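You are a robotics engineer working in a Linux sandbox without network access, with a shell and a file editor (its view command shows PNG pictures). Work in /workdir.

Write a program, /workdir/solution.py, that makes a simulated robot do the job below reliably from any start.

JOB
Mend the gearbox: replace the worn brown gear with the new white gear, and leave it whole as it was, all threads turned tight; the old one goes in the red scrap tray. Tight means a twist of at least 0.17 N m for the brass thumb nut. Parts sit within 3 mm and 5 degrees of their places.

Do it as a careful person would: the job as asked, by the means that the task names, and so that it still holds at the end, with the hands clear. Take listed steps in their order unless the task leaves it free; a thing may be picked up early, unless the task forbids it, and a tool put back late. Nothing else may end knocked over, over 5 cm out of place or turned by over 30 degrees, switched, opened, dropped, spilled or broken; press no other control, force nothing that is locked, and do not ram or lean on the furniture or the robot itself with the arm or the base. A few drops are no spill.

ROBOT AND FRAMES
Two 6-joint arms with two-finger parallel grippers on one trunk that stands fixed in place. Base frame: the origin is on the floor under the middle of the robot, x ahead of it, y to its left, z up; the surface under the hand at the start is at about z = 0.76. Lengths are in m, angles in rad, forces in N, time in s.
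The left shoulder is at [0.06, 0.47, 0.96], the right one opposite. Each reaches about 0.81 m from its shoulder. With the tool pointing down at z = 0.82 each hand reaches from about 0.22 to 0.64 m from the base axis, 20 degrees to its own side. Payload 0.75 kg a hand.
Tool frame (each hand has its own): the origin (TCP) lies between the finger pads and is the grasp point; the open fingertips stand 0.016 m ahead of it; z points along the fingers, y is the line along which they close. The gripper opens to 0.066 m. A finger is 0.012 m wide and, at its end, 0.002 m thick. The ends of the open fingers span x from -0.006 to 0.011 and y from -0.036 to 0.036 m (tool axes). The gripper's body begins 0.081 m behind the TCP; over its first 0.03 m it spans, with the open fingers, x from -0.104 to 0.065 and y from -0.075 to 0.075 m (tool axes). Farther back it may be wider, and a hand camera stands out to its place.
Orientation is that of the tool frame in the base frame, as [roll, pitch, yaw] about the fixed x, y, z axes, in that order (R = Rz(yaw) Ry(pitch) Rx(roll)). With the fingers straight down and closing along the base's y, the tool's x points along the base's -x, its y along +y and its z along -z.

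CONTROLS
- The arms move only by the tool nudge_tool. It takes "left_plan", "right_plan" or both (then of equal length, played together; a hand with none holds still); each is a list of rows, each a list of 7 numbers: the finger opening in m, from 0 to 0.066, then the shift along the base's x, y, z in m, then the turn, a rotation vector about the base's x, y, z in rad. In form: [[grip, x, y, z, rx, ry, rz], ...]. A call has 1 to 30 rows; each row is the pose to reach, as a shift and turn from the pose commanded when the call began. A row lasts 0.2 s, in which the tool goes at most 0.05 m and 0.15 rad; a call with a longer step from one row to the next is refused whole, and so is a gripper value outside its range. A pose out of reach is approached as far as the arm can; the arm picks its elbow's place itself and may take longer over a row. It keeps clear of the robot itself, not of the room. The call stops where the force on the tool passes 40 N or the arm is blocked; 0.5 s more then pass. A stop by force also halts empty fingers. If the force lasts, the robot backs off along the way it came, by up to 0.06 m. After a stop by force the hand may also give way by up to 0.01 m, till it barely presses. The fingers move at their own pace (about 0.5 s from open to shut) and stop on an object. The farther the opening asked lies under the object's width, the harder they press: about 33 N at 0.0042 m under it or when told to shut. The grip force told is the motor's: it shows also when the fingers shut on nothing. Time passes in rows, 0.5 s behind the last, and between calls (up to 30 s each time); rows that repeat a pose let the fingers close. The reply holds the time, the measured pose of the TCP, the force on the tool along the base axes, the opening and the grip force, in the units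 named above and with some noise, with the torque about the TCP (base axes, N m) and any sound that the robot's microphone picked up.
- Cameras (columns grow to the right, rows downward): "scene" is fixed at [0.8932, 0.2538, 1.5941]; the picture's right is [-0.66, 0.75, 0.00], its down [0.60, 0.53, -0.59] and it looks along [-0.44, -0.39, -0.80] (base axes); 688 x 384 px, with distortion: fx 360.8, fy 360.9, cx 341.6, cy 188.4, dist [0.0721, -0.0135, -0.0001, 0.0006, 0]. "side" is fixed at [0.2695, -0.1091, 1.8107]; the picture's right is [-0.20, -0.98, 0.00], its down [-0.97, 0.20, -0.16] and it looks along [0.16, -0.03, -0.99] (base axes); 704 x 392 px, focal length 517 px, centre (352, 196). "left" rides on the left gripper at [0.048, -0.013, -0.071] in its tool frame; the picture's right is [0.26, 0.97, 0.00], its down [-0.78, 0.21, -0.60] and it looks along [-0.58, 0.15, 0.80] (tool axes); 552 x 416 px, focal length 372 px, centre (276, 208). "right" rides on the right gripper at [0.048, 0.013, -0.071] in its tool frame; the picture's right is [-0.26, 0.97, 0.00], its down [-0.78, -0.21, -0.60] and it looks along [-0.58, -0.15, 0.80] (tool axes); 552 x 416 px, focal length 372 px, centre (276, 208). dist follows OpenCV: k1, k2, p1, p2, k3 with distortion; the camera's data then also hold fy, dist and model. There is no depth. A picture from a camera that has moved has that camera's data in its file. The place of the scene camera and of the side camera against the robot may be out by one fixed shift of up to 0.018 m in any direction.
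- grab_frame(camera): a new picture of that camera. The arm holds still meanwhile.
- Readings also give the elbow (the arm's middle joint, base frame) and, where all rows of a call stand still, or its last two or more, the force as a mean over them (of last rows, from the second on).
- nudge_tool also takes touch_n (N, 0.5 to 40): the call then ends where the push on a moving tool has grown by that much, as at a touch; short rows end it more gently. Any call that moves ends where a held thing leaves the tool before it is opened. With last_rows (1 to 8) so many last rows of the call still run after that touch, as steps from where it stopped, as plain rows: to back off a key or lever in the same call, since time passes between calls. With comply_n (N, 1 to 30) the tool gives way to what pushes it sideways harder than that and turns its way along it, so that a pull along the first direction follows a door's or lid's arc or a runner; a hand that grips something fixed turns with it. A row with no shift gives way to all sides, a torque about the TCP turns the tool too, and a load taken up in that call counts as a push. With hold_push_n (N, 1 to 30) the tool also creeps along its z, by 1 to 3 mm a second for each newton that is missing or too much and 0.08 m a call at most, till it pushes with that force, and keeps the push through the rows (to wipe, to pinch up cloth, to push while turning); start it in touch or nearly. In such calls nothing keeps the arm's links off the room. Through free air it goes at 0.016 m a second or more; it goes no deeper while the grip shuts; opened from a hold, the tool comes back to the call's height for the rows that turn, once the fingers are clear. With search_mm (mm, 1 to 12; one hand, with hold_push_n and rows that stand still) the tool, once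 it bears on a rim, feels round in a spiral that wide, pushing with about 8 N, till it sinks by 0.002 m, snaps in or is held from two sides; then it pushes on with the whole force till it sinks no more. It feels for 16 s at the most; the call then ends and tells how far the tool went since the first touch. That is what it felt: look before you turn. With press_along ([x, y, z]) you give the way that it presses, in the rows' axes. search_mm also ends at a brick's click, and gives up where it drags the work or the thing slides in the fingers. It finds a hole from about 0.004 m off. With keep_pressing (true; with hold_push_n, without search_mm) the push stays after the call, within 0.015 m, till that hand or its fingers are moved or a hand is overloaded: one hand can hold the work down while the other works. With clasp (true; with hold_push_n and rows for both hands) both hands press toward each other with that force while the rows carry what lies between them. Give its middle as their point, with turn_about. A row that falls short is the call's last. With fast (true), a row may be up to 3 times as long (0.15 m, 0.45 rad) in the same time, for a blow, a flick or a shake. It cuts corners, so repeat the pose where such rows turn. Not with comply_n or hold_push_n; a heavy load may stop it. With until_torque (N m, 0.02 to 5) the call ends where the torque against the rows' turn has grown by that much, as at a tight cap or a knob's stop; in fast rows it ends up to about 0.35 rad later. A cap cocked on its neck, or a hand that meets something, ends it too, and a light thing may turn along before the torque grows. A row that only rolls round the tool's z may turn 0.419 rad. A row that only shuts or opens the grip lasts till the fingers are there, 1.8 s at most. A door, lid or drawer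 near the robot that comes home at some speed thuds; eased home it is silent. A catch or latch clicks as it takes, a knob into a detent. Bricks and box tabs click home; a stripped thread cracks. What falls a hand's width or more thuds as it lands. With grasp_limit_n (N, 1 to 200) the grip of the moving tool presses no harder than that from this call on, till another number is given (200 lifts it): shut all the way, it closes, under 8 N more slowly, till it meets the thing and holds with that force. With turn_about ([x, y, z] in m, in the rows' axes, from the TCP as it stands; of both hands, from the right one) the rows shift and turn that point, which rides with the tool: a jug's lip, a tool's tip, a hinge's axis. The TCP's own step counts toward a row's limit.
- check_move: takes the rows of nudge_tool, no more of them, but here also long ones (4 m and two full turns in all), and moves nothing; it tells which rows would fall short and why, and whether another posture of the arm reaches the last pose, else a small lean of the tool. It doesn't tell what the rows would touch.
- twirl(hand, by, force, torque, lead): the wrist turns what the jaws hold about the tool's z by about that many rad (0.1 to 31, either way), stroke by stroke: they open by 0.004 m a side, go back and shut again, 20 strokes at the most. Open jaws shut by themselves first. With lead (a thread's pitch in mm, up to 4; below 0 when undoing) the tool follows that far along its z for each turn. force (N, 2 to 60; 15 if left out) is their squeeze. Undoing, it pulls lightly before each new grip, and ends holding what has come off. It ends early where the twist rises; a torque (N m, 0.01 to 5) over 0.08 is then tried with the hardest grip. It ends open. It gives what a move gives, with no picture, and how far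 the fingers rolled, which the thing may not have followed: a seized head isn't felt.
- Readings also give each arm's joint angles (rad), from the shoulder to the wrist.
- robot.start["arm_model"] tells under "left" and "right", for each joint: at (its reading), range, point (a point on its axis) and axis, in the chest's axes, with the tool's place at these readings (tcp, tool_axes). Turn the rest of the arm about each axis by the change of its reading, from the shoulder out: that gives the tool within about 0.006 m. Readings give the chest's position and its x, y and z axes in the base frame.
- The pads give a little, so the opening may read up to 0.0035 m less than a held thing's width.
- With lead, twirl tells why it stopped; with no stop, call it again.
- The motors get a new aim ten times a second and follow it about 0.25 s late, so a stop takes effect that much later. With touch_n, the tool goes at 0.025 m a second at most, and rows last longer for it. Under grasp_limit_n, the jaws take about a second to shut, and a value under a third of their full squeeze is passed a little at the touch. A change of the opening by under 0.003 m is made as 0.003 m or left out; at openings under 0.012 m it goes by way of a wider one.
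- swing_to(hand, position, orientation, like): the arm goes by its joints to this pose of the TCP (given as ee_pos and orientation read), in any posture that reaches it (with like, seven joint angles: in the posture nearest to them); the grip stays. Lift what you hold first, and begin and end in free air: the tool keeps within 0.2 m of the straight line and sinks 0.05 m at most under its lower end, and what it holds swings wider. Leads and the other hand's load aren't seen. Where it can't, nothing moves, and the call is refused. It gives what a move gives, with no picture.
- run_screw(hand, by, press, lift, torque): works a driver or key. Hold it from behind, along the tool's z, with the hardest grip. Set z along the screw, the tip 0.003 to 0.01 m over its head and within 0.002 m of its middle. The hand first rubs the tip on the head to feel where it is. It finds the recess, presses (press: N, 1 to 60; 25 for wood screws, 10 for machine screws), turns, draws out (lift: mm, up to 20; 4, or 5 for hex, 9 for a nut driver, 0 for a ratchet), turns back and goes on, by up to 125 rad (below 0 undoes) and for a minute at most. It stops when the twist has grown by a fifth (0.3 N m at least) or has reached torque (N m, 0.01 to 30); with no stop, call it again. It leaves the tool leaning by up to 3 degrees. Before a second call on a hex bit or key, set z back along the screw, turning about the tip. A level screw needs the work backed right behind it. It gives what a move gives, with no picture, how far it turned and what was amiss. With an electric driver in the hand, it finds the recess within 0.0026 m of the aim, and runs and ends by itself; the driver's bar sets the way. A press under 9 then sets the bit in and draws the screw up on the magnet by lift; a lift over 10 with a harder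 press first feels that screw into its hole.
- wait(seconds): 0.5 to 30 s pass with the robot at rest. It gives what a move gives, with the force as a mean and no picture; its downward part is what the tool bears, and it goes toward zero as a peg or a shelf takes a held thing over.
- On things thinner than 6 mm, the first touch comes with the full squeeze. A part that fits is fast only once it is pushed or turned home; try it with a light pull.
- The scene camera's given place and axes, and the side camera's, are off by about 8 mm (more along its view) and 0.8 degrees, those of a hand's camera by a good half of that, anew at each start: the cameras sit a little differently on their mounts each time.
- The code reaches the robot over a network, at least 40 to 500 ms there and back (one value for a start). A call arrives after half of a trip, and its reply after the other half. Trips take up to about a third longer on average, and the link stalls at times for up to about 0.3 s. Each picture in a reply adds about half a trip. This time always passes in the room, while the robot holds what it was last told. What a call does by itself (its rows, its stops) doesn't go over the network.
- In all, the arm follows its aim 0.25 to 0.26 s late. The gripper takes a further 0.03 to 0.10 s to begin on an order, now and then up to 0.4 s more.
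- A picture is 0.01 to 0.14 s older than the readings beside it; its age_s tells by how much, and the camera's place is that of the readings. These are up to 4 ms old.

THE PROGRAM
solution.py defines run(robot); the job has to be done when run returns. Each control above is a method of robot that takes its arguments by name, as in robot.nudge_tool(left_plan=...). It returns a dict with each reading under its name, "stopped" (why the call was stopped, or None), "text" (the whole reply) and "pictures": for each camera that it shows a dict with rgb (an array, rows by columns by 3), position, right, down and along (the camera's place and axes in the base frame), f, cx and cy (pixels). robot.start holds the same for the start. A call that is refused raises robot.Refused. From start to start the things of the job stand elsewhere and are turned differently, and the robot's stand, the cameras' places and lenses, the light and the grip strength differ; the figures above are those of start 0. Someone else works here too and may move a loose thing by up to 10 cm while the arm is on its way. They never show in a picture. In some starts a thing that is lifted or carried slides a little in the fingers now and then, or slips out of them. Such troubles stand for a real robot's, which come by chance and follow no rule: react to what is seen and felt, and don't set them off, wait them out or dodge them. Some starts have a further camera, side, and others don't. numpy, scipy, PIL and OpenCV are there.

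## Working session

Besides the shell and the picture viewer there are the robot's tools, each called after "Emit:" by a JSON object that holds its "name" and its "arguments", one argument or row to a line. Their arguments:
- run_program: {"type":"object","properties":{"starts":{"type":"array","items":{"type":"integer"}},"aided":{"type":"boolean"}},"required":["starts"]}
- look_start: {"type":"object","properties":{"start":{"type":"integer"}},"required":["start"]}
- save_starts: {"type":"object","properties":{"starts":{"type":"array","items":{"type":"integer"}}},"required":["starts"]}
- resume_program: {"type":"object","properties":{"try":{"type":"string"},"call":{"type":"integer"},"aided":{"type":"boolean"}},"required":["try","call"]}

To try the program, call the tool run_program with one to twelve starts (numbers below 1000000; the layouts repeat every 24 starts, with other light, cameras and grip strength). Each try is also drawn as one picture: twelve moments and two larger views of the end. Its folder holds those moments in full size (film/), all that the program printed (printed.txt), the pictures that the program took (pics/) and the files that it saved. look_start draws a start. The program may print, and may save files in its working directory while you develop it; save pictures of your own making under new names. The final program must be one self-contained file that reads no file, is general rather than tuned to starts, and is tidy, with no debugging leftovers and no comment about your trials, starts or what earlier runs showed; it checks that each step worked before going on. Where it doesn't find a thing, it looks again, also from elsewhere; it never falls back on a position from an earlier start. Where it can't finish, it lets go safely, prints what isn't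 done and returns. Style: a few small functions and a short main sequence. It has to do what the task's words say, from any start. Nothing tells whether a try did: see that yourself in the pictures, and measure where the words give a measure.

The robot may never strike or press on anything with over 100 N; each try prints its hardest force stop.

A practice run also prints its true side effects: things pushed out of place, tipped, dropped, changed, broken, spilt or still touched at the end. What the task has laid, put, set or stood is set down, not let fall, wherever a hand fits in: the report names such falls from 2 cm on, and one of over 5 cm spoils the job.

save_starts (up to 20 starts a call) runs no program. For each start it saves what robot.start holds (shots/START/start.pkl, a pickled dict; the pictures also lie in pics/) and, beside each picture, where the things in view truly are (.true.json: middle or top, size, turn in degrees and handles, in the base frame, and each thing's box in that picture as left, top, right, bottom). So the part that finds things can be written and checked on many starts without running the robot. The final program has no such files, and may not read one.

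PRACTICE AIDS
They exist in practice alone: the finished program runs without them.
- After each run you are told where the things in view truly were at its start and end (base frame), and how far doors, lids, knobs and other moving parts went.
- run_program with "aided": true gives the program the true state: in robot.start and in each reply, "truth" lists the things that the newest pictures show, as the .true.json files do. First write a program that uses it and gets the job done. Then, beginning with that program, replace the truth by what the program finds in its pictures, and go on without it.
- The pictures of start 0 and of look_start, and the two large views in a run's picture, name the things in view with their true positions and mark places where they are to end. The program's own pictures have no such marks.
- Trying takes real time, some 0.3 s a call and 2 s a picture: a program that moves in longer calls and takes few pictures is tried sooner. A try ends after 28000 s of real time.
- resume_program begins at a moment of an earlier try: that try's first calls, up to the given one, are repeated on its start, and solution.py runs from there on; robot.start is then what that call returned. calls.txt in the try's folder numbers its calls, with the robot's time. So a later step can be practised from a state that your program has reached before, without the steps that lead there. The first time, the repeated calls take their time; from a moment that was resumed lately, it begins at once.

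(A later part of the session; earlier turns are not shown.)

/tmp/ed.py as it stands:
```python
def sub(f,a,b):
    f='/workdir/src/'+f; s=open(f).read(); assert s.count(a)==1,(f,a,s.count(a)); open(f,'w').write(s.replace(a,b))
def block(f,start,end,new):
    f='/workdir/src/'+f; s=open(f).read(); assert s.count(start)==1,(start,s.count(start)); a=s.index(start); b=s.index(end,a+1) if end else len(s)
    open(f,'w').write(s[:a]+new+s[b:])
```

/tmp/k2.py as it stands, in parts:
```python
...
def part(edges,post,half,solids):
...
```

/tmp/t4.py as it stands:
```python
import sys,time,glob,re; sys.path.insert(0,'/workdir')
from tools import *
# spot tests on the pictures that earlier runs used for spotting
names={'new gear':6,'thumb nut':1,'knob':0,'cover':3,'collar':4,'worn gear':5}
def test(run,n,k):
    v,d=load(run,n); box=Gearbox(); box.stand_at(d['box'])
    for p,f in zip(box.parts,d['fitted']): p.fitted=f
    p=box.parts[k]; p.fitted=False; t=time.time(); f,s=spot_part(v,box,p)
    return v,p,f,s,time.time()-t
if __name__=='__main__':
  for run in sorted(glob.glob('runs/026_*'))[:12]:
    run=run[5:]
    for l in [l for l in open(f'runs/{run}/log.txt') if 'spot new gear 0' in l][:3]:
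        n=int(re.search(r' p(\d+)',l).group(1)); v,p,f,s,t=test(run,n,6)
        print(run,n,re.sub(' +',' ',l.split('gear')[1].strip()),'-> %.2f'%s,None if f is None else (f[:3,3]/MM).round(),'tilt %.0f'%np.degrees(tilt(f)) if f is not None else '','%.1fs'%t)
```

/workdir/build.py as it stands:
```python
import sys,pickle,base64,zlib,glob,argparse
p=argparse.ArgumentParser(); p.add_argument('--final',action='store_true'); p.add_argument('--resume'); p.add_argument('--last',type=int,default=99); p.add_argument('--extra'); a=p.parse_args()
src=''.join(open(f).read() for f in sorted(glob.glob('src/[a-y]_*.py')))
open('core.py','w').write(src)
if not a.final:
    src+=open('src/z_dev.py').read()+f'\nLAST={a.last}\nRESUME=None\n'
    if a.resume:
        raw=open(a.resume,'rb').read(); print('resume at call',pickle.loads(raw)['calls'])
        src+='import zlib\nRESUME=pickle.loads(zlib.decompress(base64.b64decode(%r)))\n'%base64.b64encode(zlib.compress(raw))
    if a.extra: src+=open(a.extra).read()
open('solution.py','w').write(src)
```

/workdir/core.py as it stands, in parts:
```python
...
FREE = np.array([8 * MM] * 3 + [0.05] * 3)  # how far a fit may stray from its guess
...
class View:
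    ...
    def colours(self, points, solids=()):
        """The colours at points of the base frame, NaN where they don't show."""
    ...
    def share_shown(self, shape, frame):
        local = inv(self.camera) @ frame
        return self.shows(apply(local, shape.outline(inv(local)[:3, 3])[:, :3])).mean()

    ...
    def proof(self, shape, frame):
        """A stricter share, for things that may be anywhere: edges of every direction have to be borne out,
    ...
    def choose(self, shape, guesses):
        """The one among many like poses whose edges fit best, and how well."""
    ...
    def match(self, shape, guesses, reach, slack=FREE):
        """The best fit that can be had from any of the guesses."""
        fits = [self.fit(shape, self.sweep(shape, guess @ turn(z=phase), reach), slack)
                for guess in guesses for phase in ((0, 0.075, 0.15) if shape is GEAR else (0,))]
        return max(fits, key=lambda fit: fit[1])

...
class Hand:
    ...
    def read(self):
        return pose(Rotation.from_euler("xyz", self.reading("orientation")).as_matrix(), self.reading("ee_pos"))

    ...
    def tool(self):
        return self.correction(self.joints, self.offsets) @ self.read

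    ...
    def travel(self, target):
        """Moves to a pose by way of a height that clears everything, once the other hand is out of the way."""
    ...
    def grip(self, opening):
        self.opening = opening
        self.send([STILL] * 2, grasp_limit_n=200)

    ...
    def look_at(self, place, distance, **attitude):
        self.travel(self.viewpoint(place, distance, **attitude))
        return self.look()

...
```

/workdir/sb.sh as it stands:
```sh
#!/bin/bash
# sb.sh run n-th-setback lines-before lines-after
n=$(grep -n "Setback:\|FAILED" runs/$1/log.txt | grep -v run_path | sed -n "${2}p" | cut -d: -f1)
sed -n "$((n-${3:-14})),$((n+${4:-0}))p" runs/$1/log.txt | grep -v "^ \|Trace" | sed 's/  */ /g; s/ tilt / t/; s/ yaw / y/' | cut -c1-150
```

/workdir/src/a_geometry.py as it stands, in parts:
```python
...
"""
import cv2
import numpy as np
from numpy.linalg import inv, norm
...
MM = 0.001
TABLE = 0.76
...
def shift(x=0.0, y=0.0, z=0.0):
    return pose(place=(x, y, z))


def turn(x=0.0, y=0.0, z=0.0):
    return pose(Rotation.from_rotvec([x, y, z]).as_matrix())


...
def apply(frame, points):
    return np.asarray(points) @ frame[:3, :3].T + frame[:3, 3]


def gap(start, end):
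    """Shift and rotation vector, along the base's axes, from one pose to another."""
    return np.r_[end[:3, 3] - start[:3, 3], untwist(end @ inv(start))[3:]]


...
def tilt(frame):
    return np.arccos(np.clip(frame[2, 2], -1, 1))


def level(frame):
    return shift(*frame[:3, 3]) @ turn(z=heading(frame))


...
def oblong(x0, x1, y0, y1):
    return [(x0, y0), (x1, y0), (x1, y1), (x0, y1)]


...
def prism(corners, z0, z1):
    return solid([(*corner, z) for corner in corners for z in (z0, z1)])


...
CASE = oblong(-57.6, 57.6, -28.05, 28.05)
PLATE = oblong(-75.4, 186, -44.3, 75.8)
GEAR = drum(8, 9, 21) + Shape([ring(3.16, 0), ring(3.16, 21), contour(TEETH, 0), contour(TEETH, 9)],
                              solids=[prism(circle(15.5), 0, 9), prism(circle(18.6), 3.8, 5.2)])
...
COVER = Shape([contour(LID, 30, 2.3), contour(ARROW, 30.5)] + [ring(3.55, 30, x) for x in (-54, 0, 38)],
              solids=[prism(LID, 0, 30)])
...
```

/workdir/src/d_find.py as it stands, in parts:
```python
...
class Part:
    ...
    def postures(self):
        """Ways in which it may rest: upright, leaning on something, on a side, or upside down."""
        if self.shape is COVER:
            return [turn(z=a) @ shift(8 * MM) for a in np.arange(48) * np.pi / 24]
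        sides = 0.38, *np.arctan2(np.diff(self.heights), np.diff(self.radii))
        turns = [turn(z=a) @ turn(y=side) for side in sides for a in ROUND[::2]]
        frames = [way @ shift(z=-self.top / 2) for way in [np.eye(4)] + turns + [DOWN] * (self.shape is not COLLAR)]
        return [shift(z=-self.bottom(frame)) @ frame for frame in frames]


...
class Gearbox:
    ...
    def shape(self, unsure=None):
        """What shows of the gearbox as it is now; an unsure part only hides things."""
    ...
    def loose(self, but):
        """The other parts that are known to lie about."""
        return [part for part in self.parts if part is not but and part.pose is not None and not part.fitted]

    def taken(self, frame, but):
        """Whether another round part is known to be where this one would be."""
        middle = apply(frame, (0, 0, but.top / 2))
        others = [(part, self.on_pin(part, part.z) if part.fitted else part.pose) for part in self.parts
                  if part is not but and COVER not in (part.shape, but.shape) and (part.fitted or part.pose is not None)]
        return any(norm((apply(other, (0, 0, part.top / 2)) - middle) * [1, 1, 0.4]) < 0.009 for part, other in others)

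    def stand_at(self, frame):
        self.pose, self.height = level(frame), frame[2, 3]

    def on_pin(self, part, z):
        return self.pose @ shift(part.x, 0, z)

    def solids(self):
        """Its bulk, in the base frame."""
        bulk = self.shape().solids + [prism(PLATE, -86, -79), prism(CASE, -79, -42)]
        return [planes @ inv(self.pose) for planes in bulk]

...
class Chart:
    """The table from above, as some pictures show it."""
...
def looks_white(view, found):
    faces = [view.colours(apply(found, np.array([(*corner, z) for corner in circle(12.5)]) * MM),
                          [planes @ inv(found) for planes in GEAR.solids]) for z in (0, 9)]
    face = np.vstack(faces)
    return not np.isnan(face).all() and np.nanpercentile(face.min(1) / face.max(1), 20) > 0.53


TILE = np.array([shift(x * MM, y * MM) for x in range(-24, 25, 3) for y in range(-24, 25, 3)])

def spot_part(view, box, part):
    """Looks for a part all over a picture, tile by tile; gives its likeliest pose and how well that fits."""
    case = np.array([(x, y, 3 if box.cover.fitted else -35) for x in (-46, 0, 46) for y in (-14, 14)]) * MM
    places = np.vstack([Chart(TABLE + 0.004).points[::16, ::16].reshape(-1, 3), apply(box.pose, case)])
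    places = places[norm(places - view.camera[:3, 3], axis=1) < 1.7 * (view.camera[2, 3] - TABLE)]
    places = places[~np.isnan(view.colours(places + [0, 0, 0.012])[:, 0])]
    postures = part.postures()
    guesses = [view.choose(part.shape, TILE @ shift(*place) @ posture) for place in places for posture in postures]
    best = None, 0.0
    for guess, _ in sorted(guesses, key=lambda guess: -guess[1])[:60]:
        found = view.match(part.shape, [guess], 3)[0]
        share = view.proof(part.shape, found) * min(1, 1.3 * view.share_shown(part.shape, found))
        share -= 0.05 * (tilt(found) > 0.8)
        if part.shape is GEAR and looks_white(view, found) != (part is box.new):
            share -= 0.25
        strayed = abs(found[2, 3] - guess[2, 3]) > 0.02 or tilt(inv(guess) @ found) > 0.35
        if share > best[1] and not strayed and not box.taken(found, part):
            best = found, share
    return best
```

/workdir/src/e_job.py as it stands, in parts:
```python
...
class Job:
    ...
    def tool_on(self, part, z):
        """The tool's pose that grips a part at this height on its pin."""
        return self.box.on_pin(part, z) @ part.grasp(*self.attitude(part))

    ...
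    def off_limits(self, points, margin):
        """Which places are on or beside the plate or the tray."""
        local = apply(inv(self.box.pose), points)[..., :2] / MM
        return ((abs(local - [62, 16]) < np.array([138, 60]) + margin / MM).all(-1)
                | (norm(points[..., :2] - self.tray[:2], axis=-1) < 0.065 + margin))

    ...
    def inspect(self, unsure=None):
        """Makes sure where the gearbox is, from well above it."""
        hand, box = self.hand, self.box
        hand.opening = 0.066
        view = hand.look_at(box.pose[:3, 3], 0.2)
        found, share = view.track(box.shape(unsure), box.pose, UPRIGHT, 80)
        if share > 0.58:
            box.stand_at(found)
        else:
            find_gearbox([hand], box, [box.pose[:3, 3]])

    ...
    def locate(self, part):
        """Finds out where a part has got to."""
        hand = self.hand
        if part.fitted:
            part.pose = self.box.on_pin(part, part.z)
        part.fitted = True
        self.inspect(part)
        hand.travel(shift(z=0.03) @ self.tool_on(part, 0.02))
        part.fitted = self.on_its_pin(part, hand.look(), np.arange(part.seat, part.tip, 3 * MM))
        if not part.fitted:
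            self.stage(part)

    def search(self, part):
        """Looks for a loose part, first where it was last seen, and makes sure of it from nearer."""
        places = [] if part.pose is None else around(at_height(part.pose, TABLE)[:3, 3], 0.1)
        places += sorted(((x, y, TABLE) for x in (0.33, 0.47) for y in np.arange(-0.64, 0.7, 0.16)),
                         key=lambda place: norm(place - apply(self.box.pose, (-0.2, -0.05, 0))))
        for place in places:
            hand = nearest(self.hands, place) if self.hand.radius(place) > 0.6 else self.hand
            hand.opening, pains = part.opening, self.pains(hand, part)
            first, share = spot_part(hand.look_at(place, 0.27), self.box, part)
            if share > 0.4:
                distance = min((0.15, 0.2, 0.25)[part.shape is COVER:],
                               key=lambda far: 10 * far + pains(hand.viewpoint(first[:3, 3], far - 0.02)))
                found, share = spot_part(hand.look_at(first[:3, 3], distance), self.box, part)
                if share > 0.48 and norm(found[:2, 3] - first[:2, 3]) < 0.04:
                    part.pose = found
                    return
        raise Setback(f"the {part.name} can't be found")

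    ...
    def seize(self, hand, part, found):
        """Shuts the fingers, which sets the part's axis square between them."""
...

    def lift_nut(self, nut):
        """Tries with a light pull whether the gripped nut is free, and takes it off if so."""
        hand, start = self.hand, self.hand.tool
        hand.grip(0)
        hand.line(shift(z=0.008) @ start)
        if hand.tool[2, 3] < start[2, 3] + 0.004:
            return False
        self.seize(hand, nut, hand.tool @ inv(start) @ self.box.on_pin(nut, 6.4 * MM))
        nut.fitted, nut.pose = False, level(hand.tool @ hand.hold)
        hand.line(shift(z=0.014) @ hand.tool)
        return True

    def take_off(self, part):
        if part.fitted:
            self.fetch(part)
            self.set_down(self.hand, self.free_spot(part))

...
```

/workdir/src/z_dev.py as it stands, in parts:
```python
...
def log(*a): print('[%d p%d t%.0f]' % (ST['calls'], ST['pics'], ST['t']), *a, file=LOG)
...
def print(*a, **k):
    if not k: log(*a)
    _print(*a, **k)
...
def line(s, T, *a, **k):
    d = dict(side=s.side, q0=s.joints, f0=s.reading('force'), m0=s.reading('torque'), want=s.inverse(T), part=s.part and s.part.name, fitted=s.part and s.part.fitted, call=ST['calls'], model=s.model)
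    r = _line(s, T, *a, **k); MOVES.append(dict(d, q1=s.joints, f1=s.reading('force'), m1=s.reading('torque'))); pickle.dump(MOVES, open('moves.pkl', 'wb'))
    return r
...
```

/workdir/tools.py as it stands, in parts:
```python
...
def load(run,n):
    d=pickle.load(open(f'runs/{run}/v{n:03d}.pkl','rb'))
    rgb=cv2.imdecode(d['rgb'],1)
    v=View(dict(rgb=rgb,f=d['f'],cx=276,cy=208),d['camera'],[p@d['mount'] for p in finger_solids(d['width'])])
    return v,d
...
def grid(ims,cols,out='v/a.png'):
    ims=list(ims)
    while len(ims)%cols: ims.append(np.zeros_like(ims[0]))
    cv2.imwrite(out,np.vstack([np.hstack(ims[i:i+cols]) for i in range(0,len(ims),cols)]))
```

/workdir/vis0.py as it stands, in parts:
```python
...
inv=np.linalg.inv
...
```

View /workdir/v/a.png

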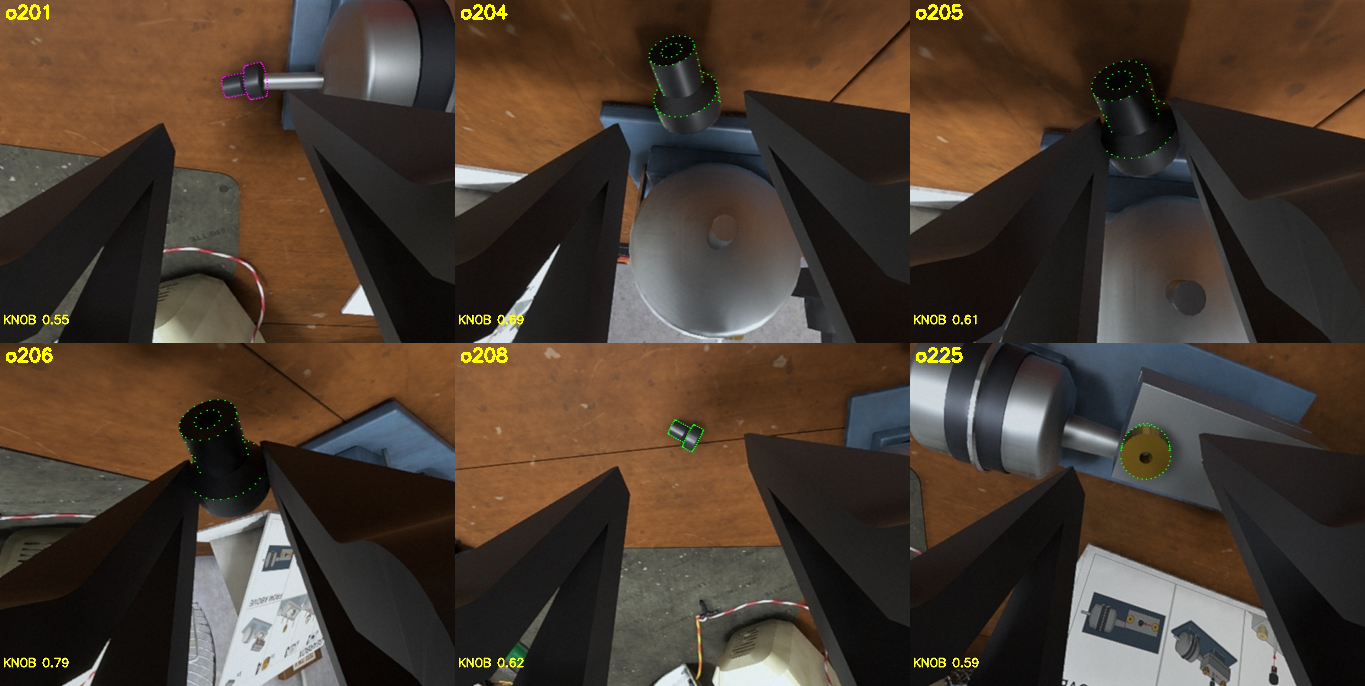

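```bash
cd /workdir; for r in 27 29; do grep "FOUND\|PLAN\|Setback\|DROP\|spot cover 0" runs/027_start$r/log.txt | sed -n '/DROP cover/,$p' | sed 's/  */ /g; s/^\[[0-9]* //' | cut -c1-105 | head -14; echo; done; python - <<'E'
import glob,re,cv2,sys
sys.path.insert(0,'/workdir')
from tools import *
ims=[]
for r,k in ((24,1),(26,1),(34,1),(27,2),(29,2),(29,3)):
    L=open(f'runs/027_start{r}/log.txt').read()
    n=int(re.search(r' p(\d+) t\d+\] Setback: the cover slipped',L).group(1))+k
    if r in(27,29): n=int(re.findall(r' p(\d+) t\d+\] +FOUND cover',L)[0 if k==2 else 1])
    v,d=load(f'027_start{r}',n); im=v.rgb[:330,:,::-1].copy(); cv2.putText(im,f'{r} p{n}',(5,25),0,.8,(0,255,255),2); ims.append(cv2.resize(im,None,fx=.8,fy=.8))
grid(ims,3)
E
```

```text
p146 t995] DROP cover step 10 at [475. -68. 933.] G [14. 8. 92.]
p146 t997] Setback: the cover slipped out of the fingers
p149 t1014] spot cover 0.54 at [450.8 -47.4 802.7] tilt 2.4
p150 t1018] spot cover 0.42 at [473.3 -57.1 768.2] tilt 4.2
p151 t1024] spot cover 0.32 at [479.1 -62.7 804.9] tilt 0.2
p152 t1035] spot cover 0.46 at [499.3 -14.6 765.5] tilt 0.5
p153 t1040] spot cover 0.53 at [461.9 -30.6 809.3] tilt 2.5
p154 t1045] spot cover 0.62 at [479.2 -51.6 772.7] tilt 1.1
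p155 t1050] spot cover 0.60 at [478.3 -50.4 776.3] tilt 1.3
p155 t1050] FOUND cover [478.31 -50.45 776.27] tilt 1 G [ -2.65 13.68 -65.59]
p155 t1050] PLAN 11.25 left tilt 1 24.5203221118452 [ 46.98 64.91 33.28 15.35 62.08 -39.45]
p163 t1090] Setback: the left hand ran into something
p163 t1094] Setback: the left hand ran into something
p163 t1098] Setback: the left hand ran into something

p120 t675] DROP cover step 10 at [ 459. -397. 942.] G [324. 30. 99.]
p120 t676] Setback: the cover slipped out of the fingers
p123 t691] spot cover 0.36 at [ 475.3 -490.9 767.1] tilt 3.6
p124 t695] spot cover 0.33 at [ 672.2 -364.8 770.6] tilt 2.1
p125 t699] spot cover 0.27 at [ 634.8 -340.8 764.3] tilt 3.3
p126 t703] spot cover 0.34 at [ 482.4 -214.7 761.9] tilt 3.8
p127 t707] spot cover 0.46 at [ 471.5 -411.3 758.7] tilt 15.9
p128 t712] spot cover 0.33 at [ 477.6 -505.2 770.2] tilt 2.7
p129 t716] spot cover 0.34 at [ 470.4 -508.7 762. ] tilt 3.6
p130 t720] spot cover 0.30 at [ 519.6 -415. 764. ] tilt 2.5
p131 t728] spot cover 0.19 at [523.7 285.5 765.9] tilt 0.8
p132 t732] spot cover 0.57 at [495.5 -76.9 770.4] tilt 5.3
p133 t736] spot cover 0.49 at [498.4 -91. 763.8] tilt 1.2
p133 t736] FOUND cover [498.39 -90.99 763.82] tilt 1 G [ 13.95 15.07 -81.5 ]
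```

View /workdir/v/a.png

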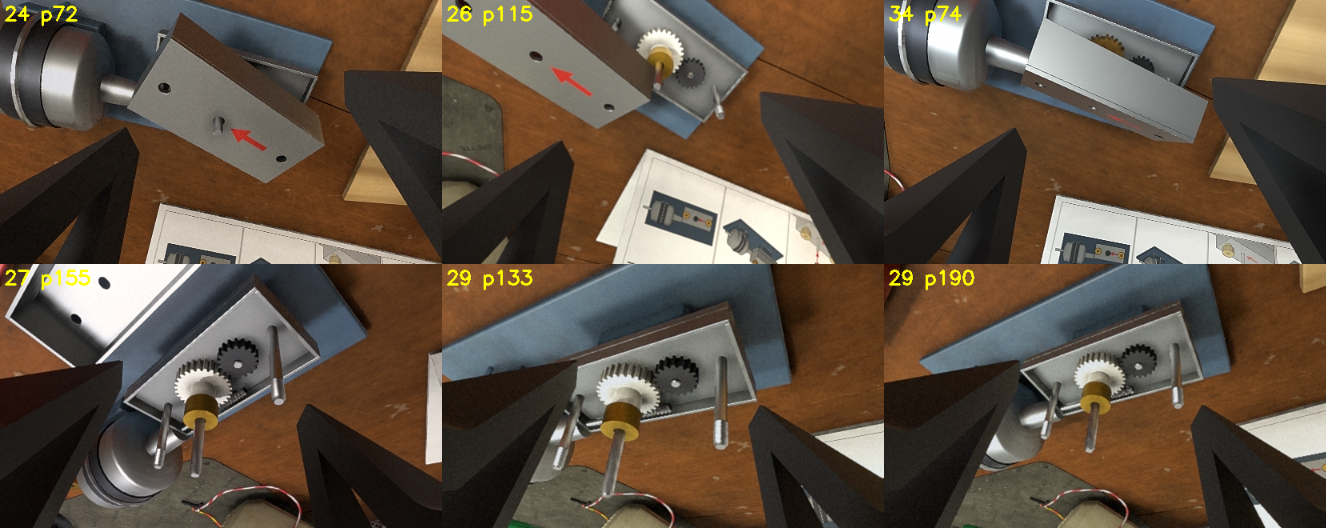

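```bash
cd /workdir; cat > /tmp/e6.py <<'E'
exec(open('/tmp/ed.py').read())
sub('a_geometry.py','import cv2\n','from contextlib import suppress\n\nimport cv2\n')
sub('d_find.py','''        bulk = self.shape().solids + [prism(PLATE, -86, -79), prism(CASE, -79, -42)]''',
'''        bulk = self.shape().solids + [prism(PLATE, -86, -79), prism(CASE, -79, -42),
                                      prism(oblong(200, 228, 12, 22), -39, -29)]''')
block('d_find.py','    def taken(self','    def stand_at','''    def middles(self, but):
        """Where the middles of the other round parts show."""
        frames = [(part, part.pose) for part in self.loose(but)]
        frames += [(part, self.on_pin(part, part.z)) for part in self.parts
                   if part.fitted and not (self.cover.fitted and part.seat < 0)]
        return [apply(frame, (0, 0, part.top / 2)) for part, frame in frames if COVER not in (part.shape, but.shape)]

''')
sub('d_find.py','''        if self.shape is COVER:
            return [turn(z=a) @ shift(8 * MM) for a in np.arange(48) * np.pi / 24]
''','')
block('d_find.py','def spot_part',None,'''def tile_guesses(view, box, part):
    """A round part's likeliest pose in each of its postures on each tile of the table and of the gearbox."""
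    case = np.array([(x, y, 3 if box.cover.fitted else -35) for x in (-46, 0, 46) for y in (-14, 14)]) * MM
    places = np.vstack([Chart(TABLE + 0.004).points[::16, ::16].reshape(-1, 3), apply(box.pose, case)])
    places = places[norm(places - view.camera[:3, 3], axis=1) < 1.7 * (view.camera[2, 3] - TABLE)]
    places = places[~np.isnan(view.colours(places + [0, 0, 0.012])[:, 0])]
    return [view.choose(part.shape, TILE @ shift(*place) @ posture) for posture in part.postures() for place in places]


def arrow_guesses(view):
    """The cover's likeliest poses, in many attitudes, under each red patch that could be its arrow."""
    red, green, blue = np.moveaxis(view.rgb + 4.0, -1, 0)
    mask = (red > 1.8 * green) & (green - blue < 0.15 * (red - blue))
    _, _, sizes, middles = cv2.connectedComponentsWithStats(mask.astype(np.uint8))
    attitudes = [turn(z=yaw) @ turn(y=pitch) @ turn(x=roll) @ shift(0.0235, 0, -0.03) for yaw in np.arange(36) * np.pi / 18
                 for pitch, roll in ((0, 0), (0.3, 0), (-0.3, 0), (0, 0.4), (0, -0.4))]
    guesses = []
    for size, middle in sorted(zip(sizes[:, 4], middles.tolist()), key=lambda patch: abs(np.log(patch[0] / 400)))[:4]:
        ray = view.camera[:3, :3] @ np.r_[(middle - view.centre) / view.focal, 1]
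        depths = np.sqrt(150 / size) * MM * view.focal * np.arange(0.7, 1.2, 0.02)
        places = np.array([shift(*view.camera[:3, 3] + depth * ray) for depth in depths])
        places = places[abs(places[:, 2, 3] - TABLE - 0.09) < 0.08]
        guesses += [view.choose(COVER, places @ attitude) for attitude in attitudes if len(places)]
    return guesses


def spot_part(view, box, part):
    """Looks for a part all over a picture; gives its likeliest pose and how well that is borne out."""
    def way(point):
        return (point - view.camera[:3, 3]) / norm(point - view.camera[:3, 3])

    guesses = arrow_guesses(view) if part.shape is COVER else tile_guesses(view, box, part)
    best = None, 0.0
    for guess, _ in sorted(guesses, key=lambda guess: -guess[1])[:60]:
        found = view.match(part.shape, [guess], 3, FREE * (1 + 2 * (part.shape is COVER)))[0]
        share = view.proof(part.shape, found) * min(1, 1.3 * view.share_shown(part.shape, found))
        share -= 0.05 * (tilt(found) > 0.8)
        if part.shape is GEAR and looks_white(view, found) != (part is box.new):
            share -= 0.25
        middle = apply(found, (0, 0, part.top / 2))
        taken = any(norm(np.cross(way(middle), other - middle)) < 9 * MM for other in box.middles(part))
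        if share > best[1] and not taken and abs(found[2, 3] - guess[2, 3]) < 0.02 and tilt(inv(guess) @ found) < 0.4:
            best = found, share
    return best
''')
sub('e_job.py','''        return ((abs(local - [62, 16]) < np.array([138, 60])''','''        return ((abs(local - [77, 16]) < np.array([153, 60])''')
sub('e_job.py','''        self.inspect(part)
        hand.travel(shift(z=0.03) @ self.tool_on(part, 0.02))
''','''        with suppress(Unfinished):  # a fallen cover may hide the gearbox
            self.inspect(part)
        hand.travel(shift(z=0.07 if part.shape is COVER else 0.03) @ self.tool_on(part, 0.02))
''')
sub('e_job.py','''        if share > 0.58:
            box.stand_at(found)''','''        if share > (0.45 if norm(gap(box.pose, found)[:3]) < 5 * MM else 0.58):
            box.stand_at(found)''')
sub('e_job.py','''                found, share = spot_part(hand.look_at(first[:3, 3], distance), self.box, part)
                if share > 0.48 and''','''                found, again = spot_part(hand.look_at(first[:3, 3], distance), self.box, part)
                if again > max(0.38, 0.95 - share) and''')
block('e_job.py','    def lift_nut','    def take_off','''    def lift_nut(self, nut):
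        """Tries with a light pull whether the gripped nut is free, and takes it off if so."""
        hand, start = self.hand, self.hand.tool
        hand.grip(0)
        for rise in (0.008, 0.014):
            hand.line(shift(z=rise) @ start)
            if hand.tool[2, 3] < start[2, 3] + rise - 0.004:
                return False
        self.seize(hand, nut, hand.tool @ inv(start) @ self.box.on_pin(nut, 6.4 * MM))
        nut.fitted, nut.pose = False, level(hand.tool @ hand.hold)
        return True

''')
E
python /tmp/e6.py && python build.py && cat > /tmp/t7.py <<'E'
exec(open('/tmp/t4.py').read().split("if __name__")[0])
ims=[]
for run,n in (('24',72),('26',115),('34',74),('27',155),('29',133),('29',127),('29',123),('25',131),('25',132),('28',122),('28',123),('31',71),('31',72),('32',78),('35',77),('35',78)):
    v,p,f,s,t=test('027_start'+run,n,3); print(run,n,'%.2f'%s,f is not None and ((f[:3,3]/MM).round(),round(np.degrees(tilt(f)))),'%.1fs'%t)
for n in (224,225,209):
    v,p,f,s,t=test('027_start35',n,0); print(n,'%.2f'%s,f is not None and ((f[:3,3]/MM).round(),round(np.degrees(tilt(f)))),'%.1fs'%t)
E
python /tmp/t7.py; grep -h "spot \(thumb\|collar\|knob\|worn\|cover\)[a-z ]* 0" runs/027_start{25,28,30,31,32,33}/log.txt | sed 's/.*spot //; s/ at.*//' | tr '\n' ';'
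```

```text
24 72 0.87 (array([ 520., -125.,  829.]), 13) 0.9s
26 115 0.80 (array([ 487., -227.,  848.]), 24) 0.9s
34 74 0.00 False 0.0s
27 155 0.13 (array([ 410., -217.,  734.]), 23) 0.6s
29 133 0.09 (array([ 779., -301.,  759.]), 16) 0.3s
29 127 0.00 False 0.0s
29 123 0.75 (array([ 464., -408.,  768.]), 21) 0.9s
25 131 0.82 (array([425., 634., 756.]), 1) 0.9s
25 132 0.82 (array([426., 634., 756.]), 0) 0.8s
28 122 0.89 (array([396., 404., 764.]), 1) 0.8s
28 123 0.88 (array([396., 404., 765.]), 0) 0.9s
31 71 0.81 (array([447., 472., 765.]), 1) 0.9s
31 72 0.84 (array([448., 472., 765.]), 1) 0.8s
32 78 0.00 False 0.0s
35 77 0.00 False 0.0s
35 78 0.80 (array([ 519., -413.,  758.]), 0) 0.8s
224 0.31 (array([ 469., -213.,  774.]), 91) 2.3s
225 0.22 (array([ 506., -142.,  768.]), 71) 2.2s
209 0.44 (array([ 443., -420.,  767.]), 75) 1.3s
thumb nut 0.72;thumb nut 0.74;collar 0.72;collar 0.71;cover 0.81;cover 0.82;thumb nut 0.74;thumb nut 0.75;knob 0.63;knob 0.65;thumb nut 0.75;thumb nut 0.77;cover 0.88;cover 0.86;cover 0.89;cover 0.88;thumb nut 0.77;thumb nut 0.69;cover 0.89;cover 0.88;thumb nut 0.77;thumb nut 0.71;thumb nut 0.73;thumb nut 0.75;cover 0.81;cover 0.85;thumb nut 0.73;thumb nut 0.69;thumb nut 0.75;thumb nut 0.74;cover 0.71;cover 0.54;worn gear 0.60;worn gear 0.58;worn gear 0.61;worn gear 0.61;worn gear 0.64;worn gear 0.61;worn gear 0.60;worn gear 0.66;thumb nut 0.47;thumb nut 0.43;thumb nut 0.39;thumb nut 0.39;thumb nut 0.43;thumb nut 0.31;thumb nut 0.50;thumb nut 0.45;thumb nut 0.29;thumb nut 0.36;thumb nut 0.28;thumb nut 0.30;thumb nut 0.39;thumb nut 0.21;thumb nut 0.33;thumb nut 0.31;thumb nut 0.45;thumb nut 0.37;thumb nut 0.27;thumb nut 0.42;thumb nut 0.48;thumb nut 0.38;thumb nut 0.19;thumb nut 0.08;thumb nut 0.52;thumb nut 0.49;thumb nut 0.62;thumb nut 0.71;knob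 0.55;knob 0.57;thumb nut 0.50;thumb nut 0.52;thumb nut 0.79;thumb nut 0.73;
```

```bash
cd /workdir; grep "FOUND\|PLAN\|Setback\|DROP\|spot [a-z ]* 0" runs/027_start32/log.txt | sed -n '/DROP cover/,$p' | sed 's/  */ /g; s/^\[[0-9]* //; s/ t[0-9]*\]//' | cut -c1-85 | grep -v "nut 0\.[0-3]" | head -42;  python - <<'E'
import sys
sys.path.insert(0,'/workdir')
from tools import *
import re
ims=[]
L=open('runs/027_start32/log.txt').read()
ns=[int(x) for x in re.findall(r' p(\d+) t\d+\] +spot thumb nut 0\.(?:5[02]|4[789])',L)]
for r,n in (('32',78),('35',77),('34',74)):
    v,d=load(f'027_start{r}',n); ims.append(cv2.resize(v.rgb[:330,:,::-1],(440,264)))
    red,green,blue=np.moveaxis(v.rgb+4.0,-1,0); m=(red > 1.8 * green) & (green - blue < 0.15 * (red - blue)); ims[-1][cv2.resize(m[:330].astype(np.uint8),(440,264))>0]=(0,255,0)
for n in ns[:6]: ims.append(cv2.resize(cv2.imread(f'runs/027_start32/o{n:03d}.jpg')[:495],(440,264)))
grid(ims,3); print(ns)
E
```

```text
p68 DROP cover step 5 at [ 465. -447. 954.] G [304. -57. 115.]
p68 Setback: the cover slipped out of the fingers
p71 spot cover 0.71 at [ 481.8 -473.7 756.2] tilt 1.0
p72 spot cover 0.54 at [ 479.8 -473.8 755.9] tilt 3.2
p72 FOUND cover [ 479.79 -473.84 755.85] tilt 3 G [330.86 -46.41 -85.31]
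p89 DROP worn gear step 7 at [ 451. -183. 942.] G [ 40. -44. 103.]
p89 Setback: the worn gear slipped out of the fingers
p92 spot worn gear 0.60 at [ 468.3 -169.8 809.5] tilt 24.5
p93 spot worn gear 0.58 at [ 469.1 -169.4 810. ] tilt 24.6
p93 FOUND worn gear [ 469.11 -169.39 809.95] tilt 25 G [ 27.55 -25.35 -29.47]
p93 PLAN 1.31 right tilt 25 17.112152630268653 [ 29.39 44.11 65.36 15.64 79.05 -21.51
p100 Setback: the fingers don't get around the worn gear
p103 spot worn gear 0.61 at [ 468.6 -169.8 809.7] tilt 24.3
p104 spot worn gear 0.61 at [ 468.9 -169.5 809.8] tilt 24.4
p104 FOUND worn gear [ 468.9 -169.47 809.83] tilt 24 G [ 29.01 -26.31 -29.41]
p104 PLAN 0.78 right tilt 24 21.385428134761685 [ 27.93 45.75 63.32 19.22 81.87 -37.4
p111 Setback: the fingers don't get around the worn gear
p114 spot worn gear 0.64 at [ 468.4 -169.9 810.4] tilt 23.9
p115 spot worn gear 0.61 at [ 469.5 -169.4 809.8] tilt 23.8
p115 FOUND worn gear [ 469.47 -169.44 809.77] tilt 24 G [ 27.76 -24.87 -29.4 ]
p115 PLAN 1.30 right tilt 24 16.576709613513504 [ 29.46 43.38 66.65 15.51 77.58 -20.9
p122 Setback: the fingers don't get around the worn gear
p125 spot worn gear 0.60 at [ 468.7 -169.6 809.9] tilt 23.9
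p126 spot worn gear 0.66 at [ 469.7 -169.7 809.8] tilt 23.7
p126 FOUND worn gear [ 469.71 -169.67 809.79] tilt 24 G [ 28.2 -25.14 -28.98]
p126 PLAN 1.20 right tilt 24 10.691343376471636 [38.03 33.42 83.7 -7.46 55.4 36.49]
p141 Setback: the new gear is not where it was
p144 spot new gear 0.61 at [283.3 -51.6 761. ] tilt 1.4
p145 spot new gear 0.80 at [282.7 -51.3 758.5] tilt 0.6
p145 FOUND new gear [282.67 -51.29 758.53] tilt 1 G [-109.27 -198.46 -80.64]
p178 Setback: the thumb nut is not where it was
p181 spot thumb nut 0.47 at [ 539. -478.2 772. ] tilt 90.7
p182 spot thumb nut 0.43 at [ 540.8 -479.6 769. ] tilt 90.4
p185 spot thumb nut 0.43 at [ 448. -423.4 763. ] tilt 22.1
p187 spot thumb nut 0.50 at [ 537.4 -476.1 770.4] tilt 92.2
p188 spot thumb nut 0.45 at [ 540.9 -479.7 768.8] tilt 90.4
p197 spot thumb nut 0.45 at [571.4 333.3 792.1] tilt 87.8
p200 spot thumb nut 0.42 at [ 538.7 -473.6 774.2] tilt 91.1
p201 spot thumb nut 0.48 at [ 541.1 -479.7 768.3] tilt 90.5
p205 spot thumb nut 0.52 at [ 537.1 -478.2 773.1] tilt 91.9
p206 spot thumb nut 0.49 at [ 540.7 -479.6 768.8] tilt 90.5
p206 FOUND thumb nut [ 540.72 -479.58 768.77] tilt 90 G [344.95 15.05 -71.01]
[181, 187, 201, 205, 206]
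```

View /workdir/v/a.png

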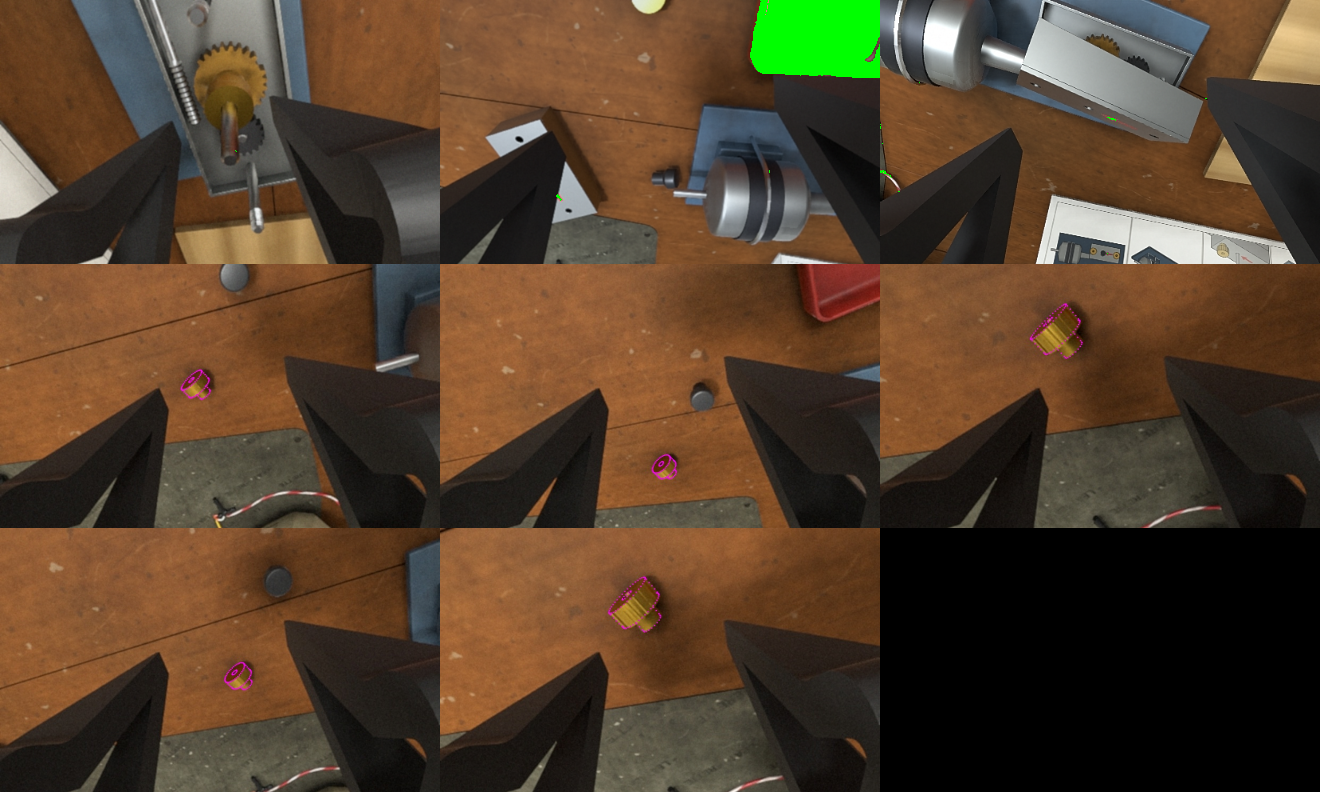

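```bash
cd /workdir; grep "^\[[0-9]* p\(9[5-9]\|100\) " runs/027_start32/log.txt | sed 's/  */ /g; s/^\[[0-9]* //; s/ tilt / t/; s/ yaw / y/' | cut -c1-110 | tail -9; echo; ./sb.sh 027_start30 3 12 | cut -c1-115 | grep -v "fit\|hold"; python - <<'E'
import re,glob,numpy as np
# first 'line' after a hover in descend: miss statistics, before and after the change
for pat in ('026','027'):
    M=[]
    for f in glob.glob(f'/workdir/runs/{pat}_*/log.txt'):
        ls=open(f).read().split('\n')
        for i,l in enumerate(ls):
            if 'line miss' in l and ('track' in ls[i-1] or 'ON PIN' in ls[i-1]) and 'settle' in ''.join(ls[i-4:i]) and 'hold' not in ''.join(ls[i-3:i]):
                M.append(np.array(re.search(r'miss \[(.*?)\]',l).group(1).split(),float))
    M=np.array(M); print(pat,len(M),np.percentile(np.hypot(M[:,0],M[:,1]),[50,90,98]).round(1),np.percentile(M[:,2],[2,10,50,90,98]).round(1))
E
```

```text
p98 t716] track GEAR 0.72 at [ 469.4 -169.8 809.5] t23.8 y9.7
p98 t719] settle miss [ 2.8 -3.2 3.4] r G [38.9 -8.8 22.5] z[-12.7 -10.5] F[12.5 0.5 16.5] w36.2
p99 t719] track GEAR 0.73 at [ 469.4 -169.8 809.5] t23.8 y23.5
p99 t723] settle miss [ 2.9 -3.2 3.4] r G [38.9 -8.7 22.5] z[-12.2 -10.9] F[ 3.7 -5.6 18.6] w36.2
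p100 t723] track GEAR 0.70 at [ 469.4 -169.8 809.6] t23.9 y23.8
p100 t726] line miss [ 8.1 -7.6 24. ] r G [39.1 -8.2 22.1] z[-12.6 -10.1] F[ 6.8 -9.9 35.7] w35.5
p100 t726] Setback: the fingers don't get around the worn gear
p100 t728] grip r G [ 34.9 -11.8 -5.3] z[-12.1 -11.1] F[ 8.3 -2.9 6.7] w46.5 ff 3.1
p100 t732] line miss [ 2.9 2.8 -0.6] r G [32.5 -8.6 34.1] z[-12.3 -11.1] F[ 5.7 -4.2 -6.9] w46.5

[428 p131 t846] settle miss [-0.1 0.3 0.2] r G [11.2 -0.1 37.4] z[-16.1 0.5] F[1.5 2.1 0.7] w55.2
[430 p132 t849] line miss [-0.9 -0.4 -3.1] r G [11.7 -1.1 23.6] z[-15.9 0. ] F[2.7 2.7 4.1] w55.2
[431 p132 t851] line miss [ 0.7 -1.3 3.5] r G [11.3 0.4 17.2] z[-16.4 0.3] F[-0.1 -2.1 3.9] w55.2
[432 p132 t853] line miss [ 0.9 -1.3 6.1] r G [11.3 0.6 5.8] z[-16.9 0.3] F[4.6 1.6 9.6] w55.2
[433 p132 t855] line miss [ 0.9 -1.5 -5.2] r G [11. 0.5 8.4] z[-17.3 0.1] F[ 0.6 -0.8 -11.1] w55.2
[434 p132 t857] line miss [ 1. -1.8 4. ] r G [11.3 0.6 3.6] z[-17.8 0.4] F[-1.8 -2.8 7.3] w55.2
[435 p132 t859] line miss [ 1.1 -2.2 -4.1] r G [11.1 0.6 9.5] z[-18.1 0.3] F[ -1.6 -1.4 -10.9] w55.2
[436 p132 t861] line miss [ 1.3 -2.5 4.4] r G [11.5 0.8 3.9] z[-18.6 0.5] F[ 1. -2.1 11.5] w55.2
[437 p132 t863] line miss [ 1.1 -2.6 -6.6] r G [11. 0.5 6.9] z[-18.6 0.1] F[ -9.4 -9.8 -12.1] w55.2
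[438 p132 t865] line miss [ 1.3 -3.1 5. ] r G [11.5 0.6 4.5] z[-19.3 0.2] F[-7.2 -9.1 8.1] w55.2
[438 p132 t865] Setback: the cover doesn't go home
026 179 [1.2 2.5 6.1] [-3.3 -1.6  0.2  2.3  8.3]
027 205 [1.2 2.2 3.9] [-4.  -2.8  0.1  1.9  3.3]
```

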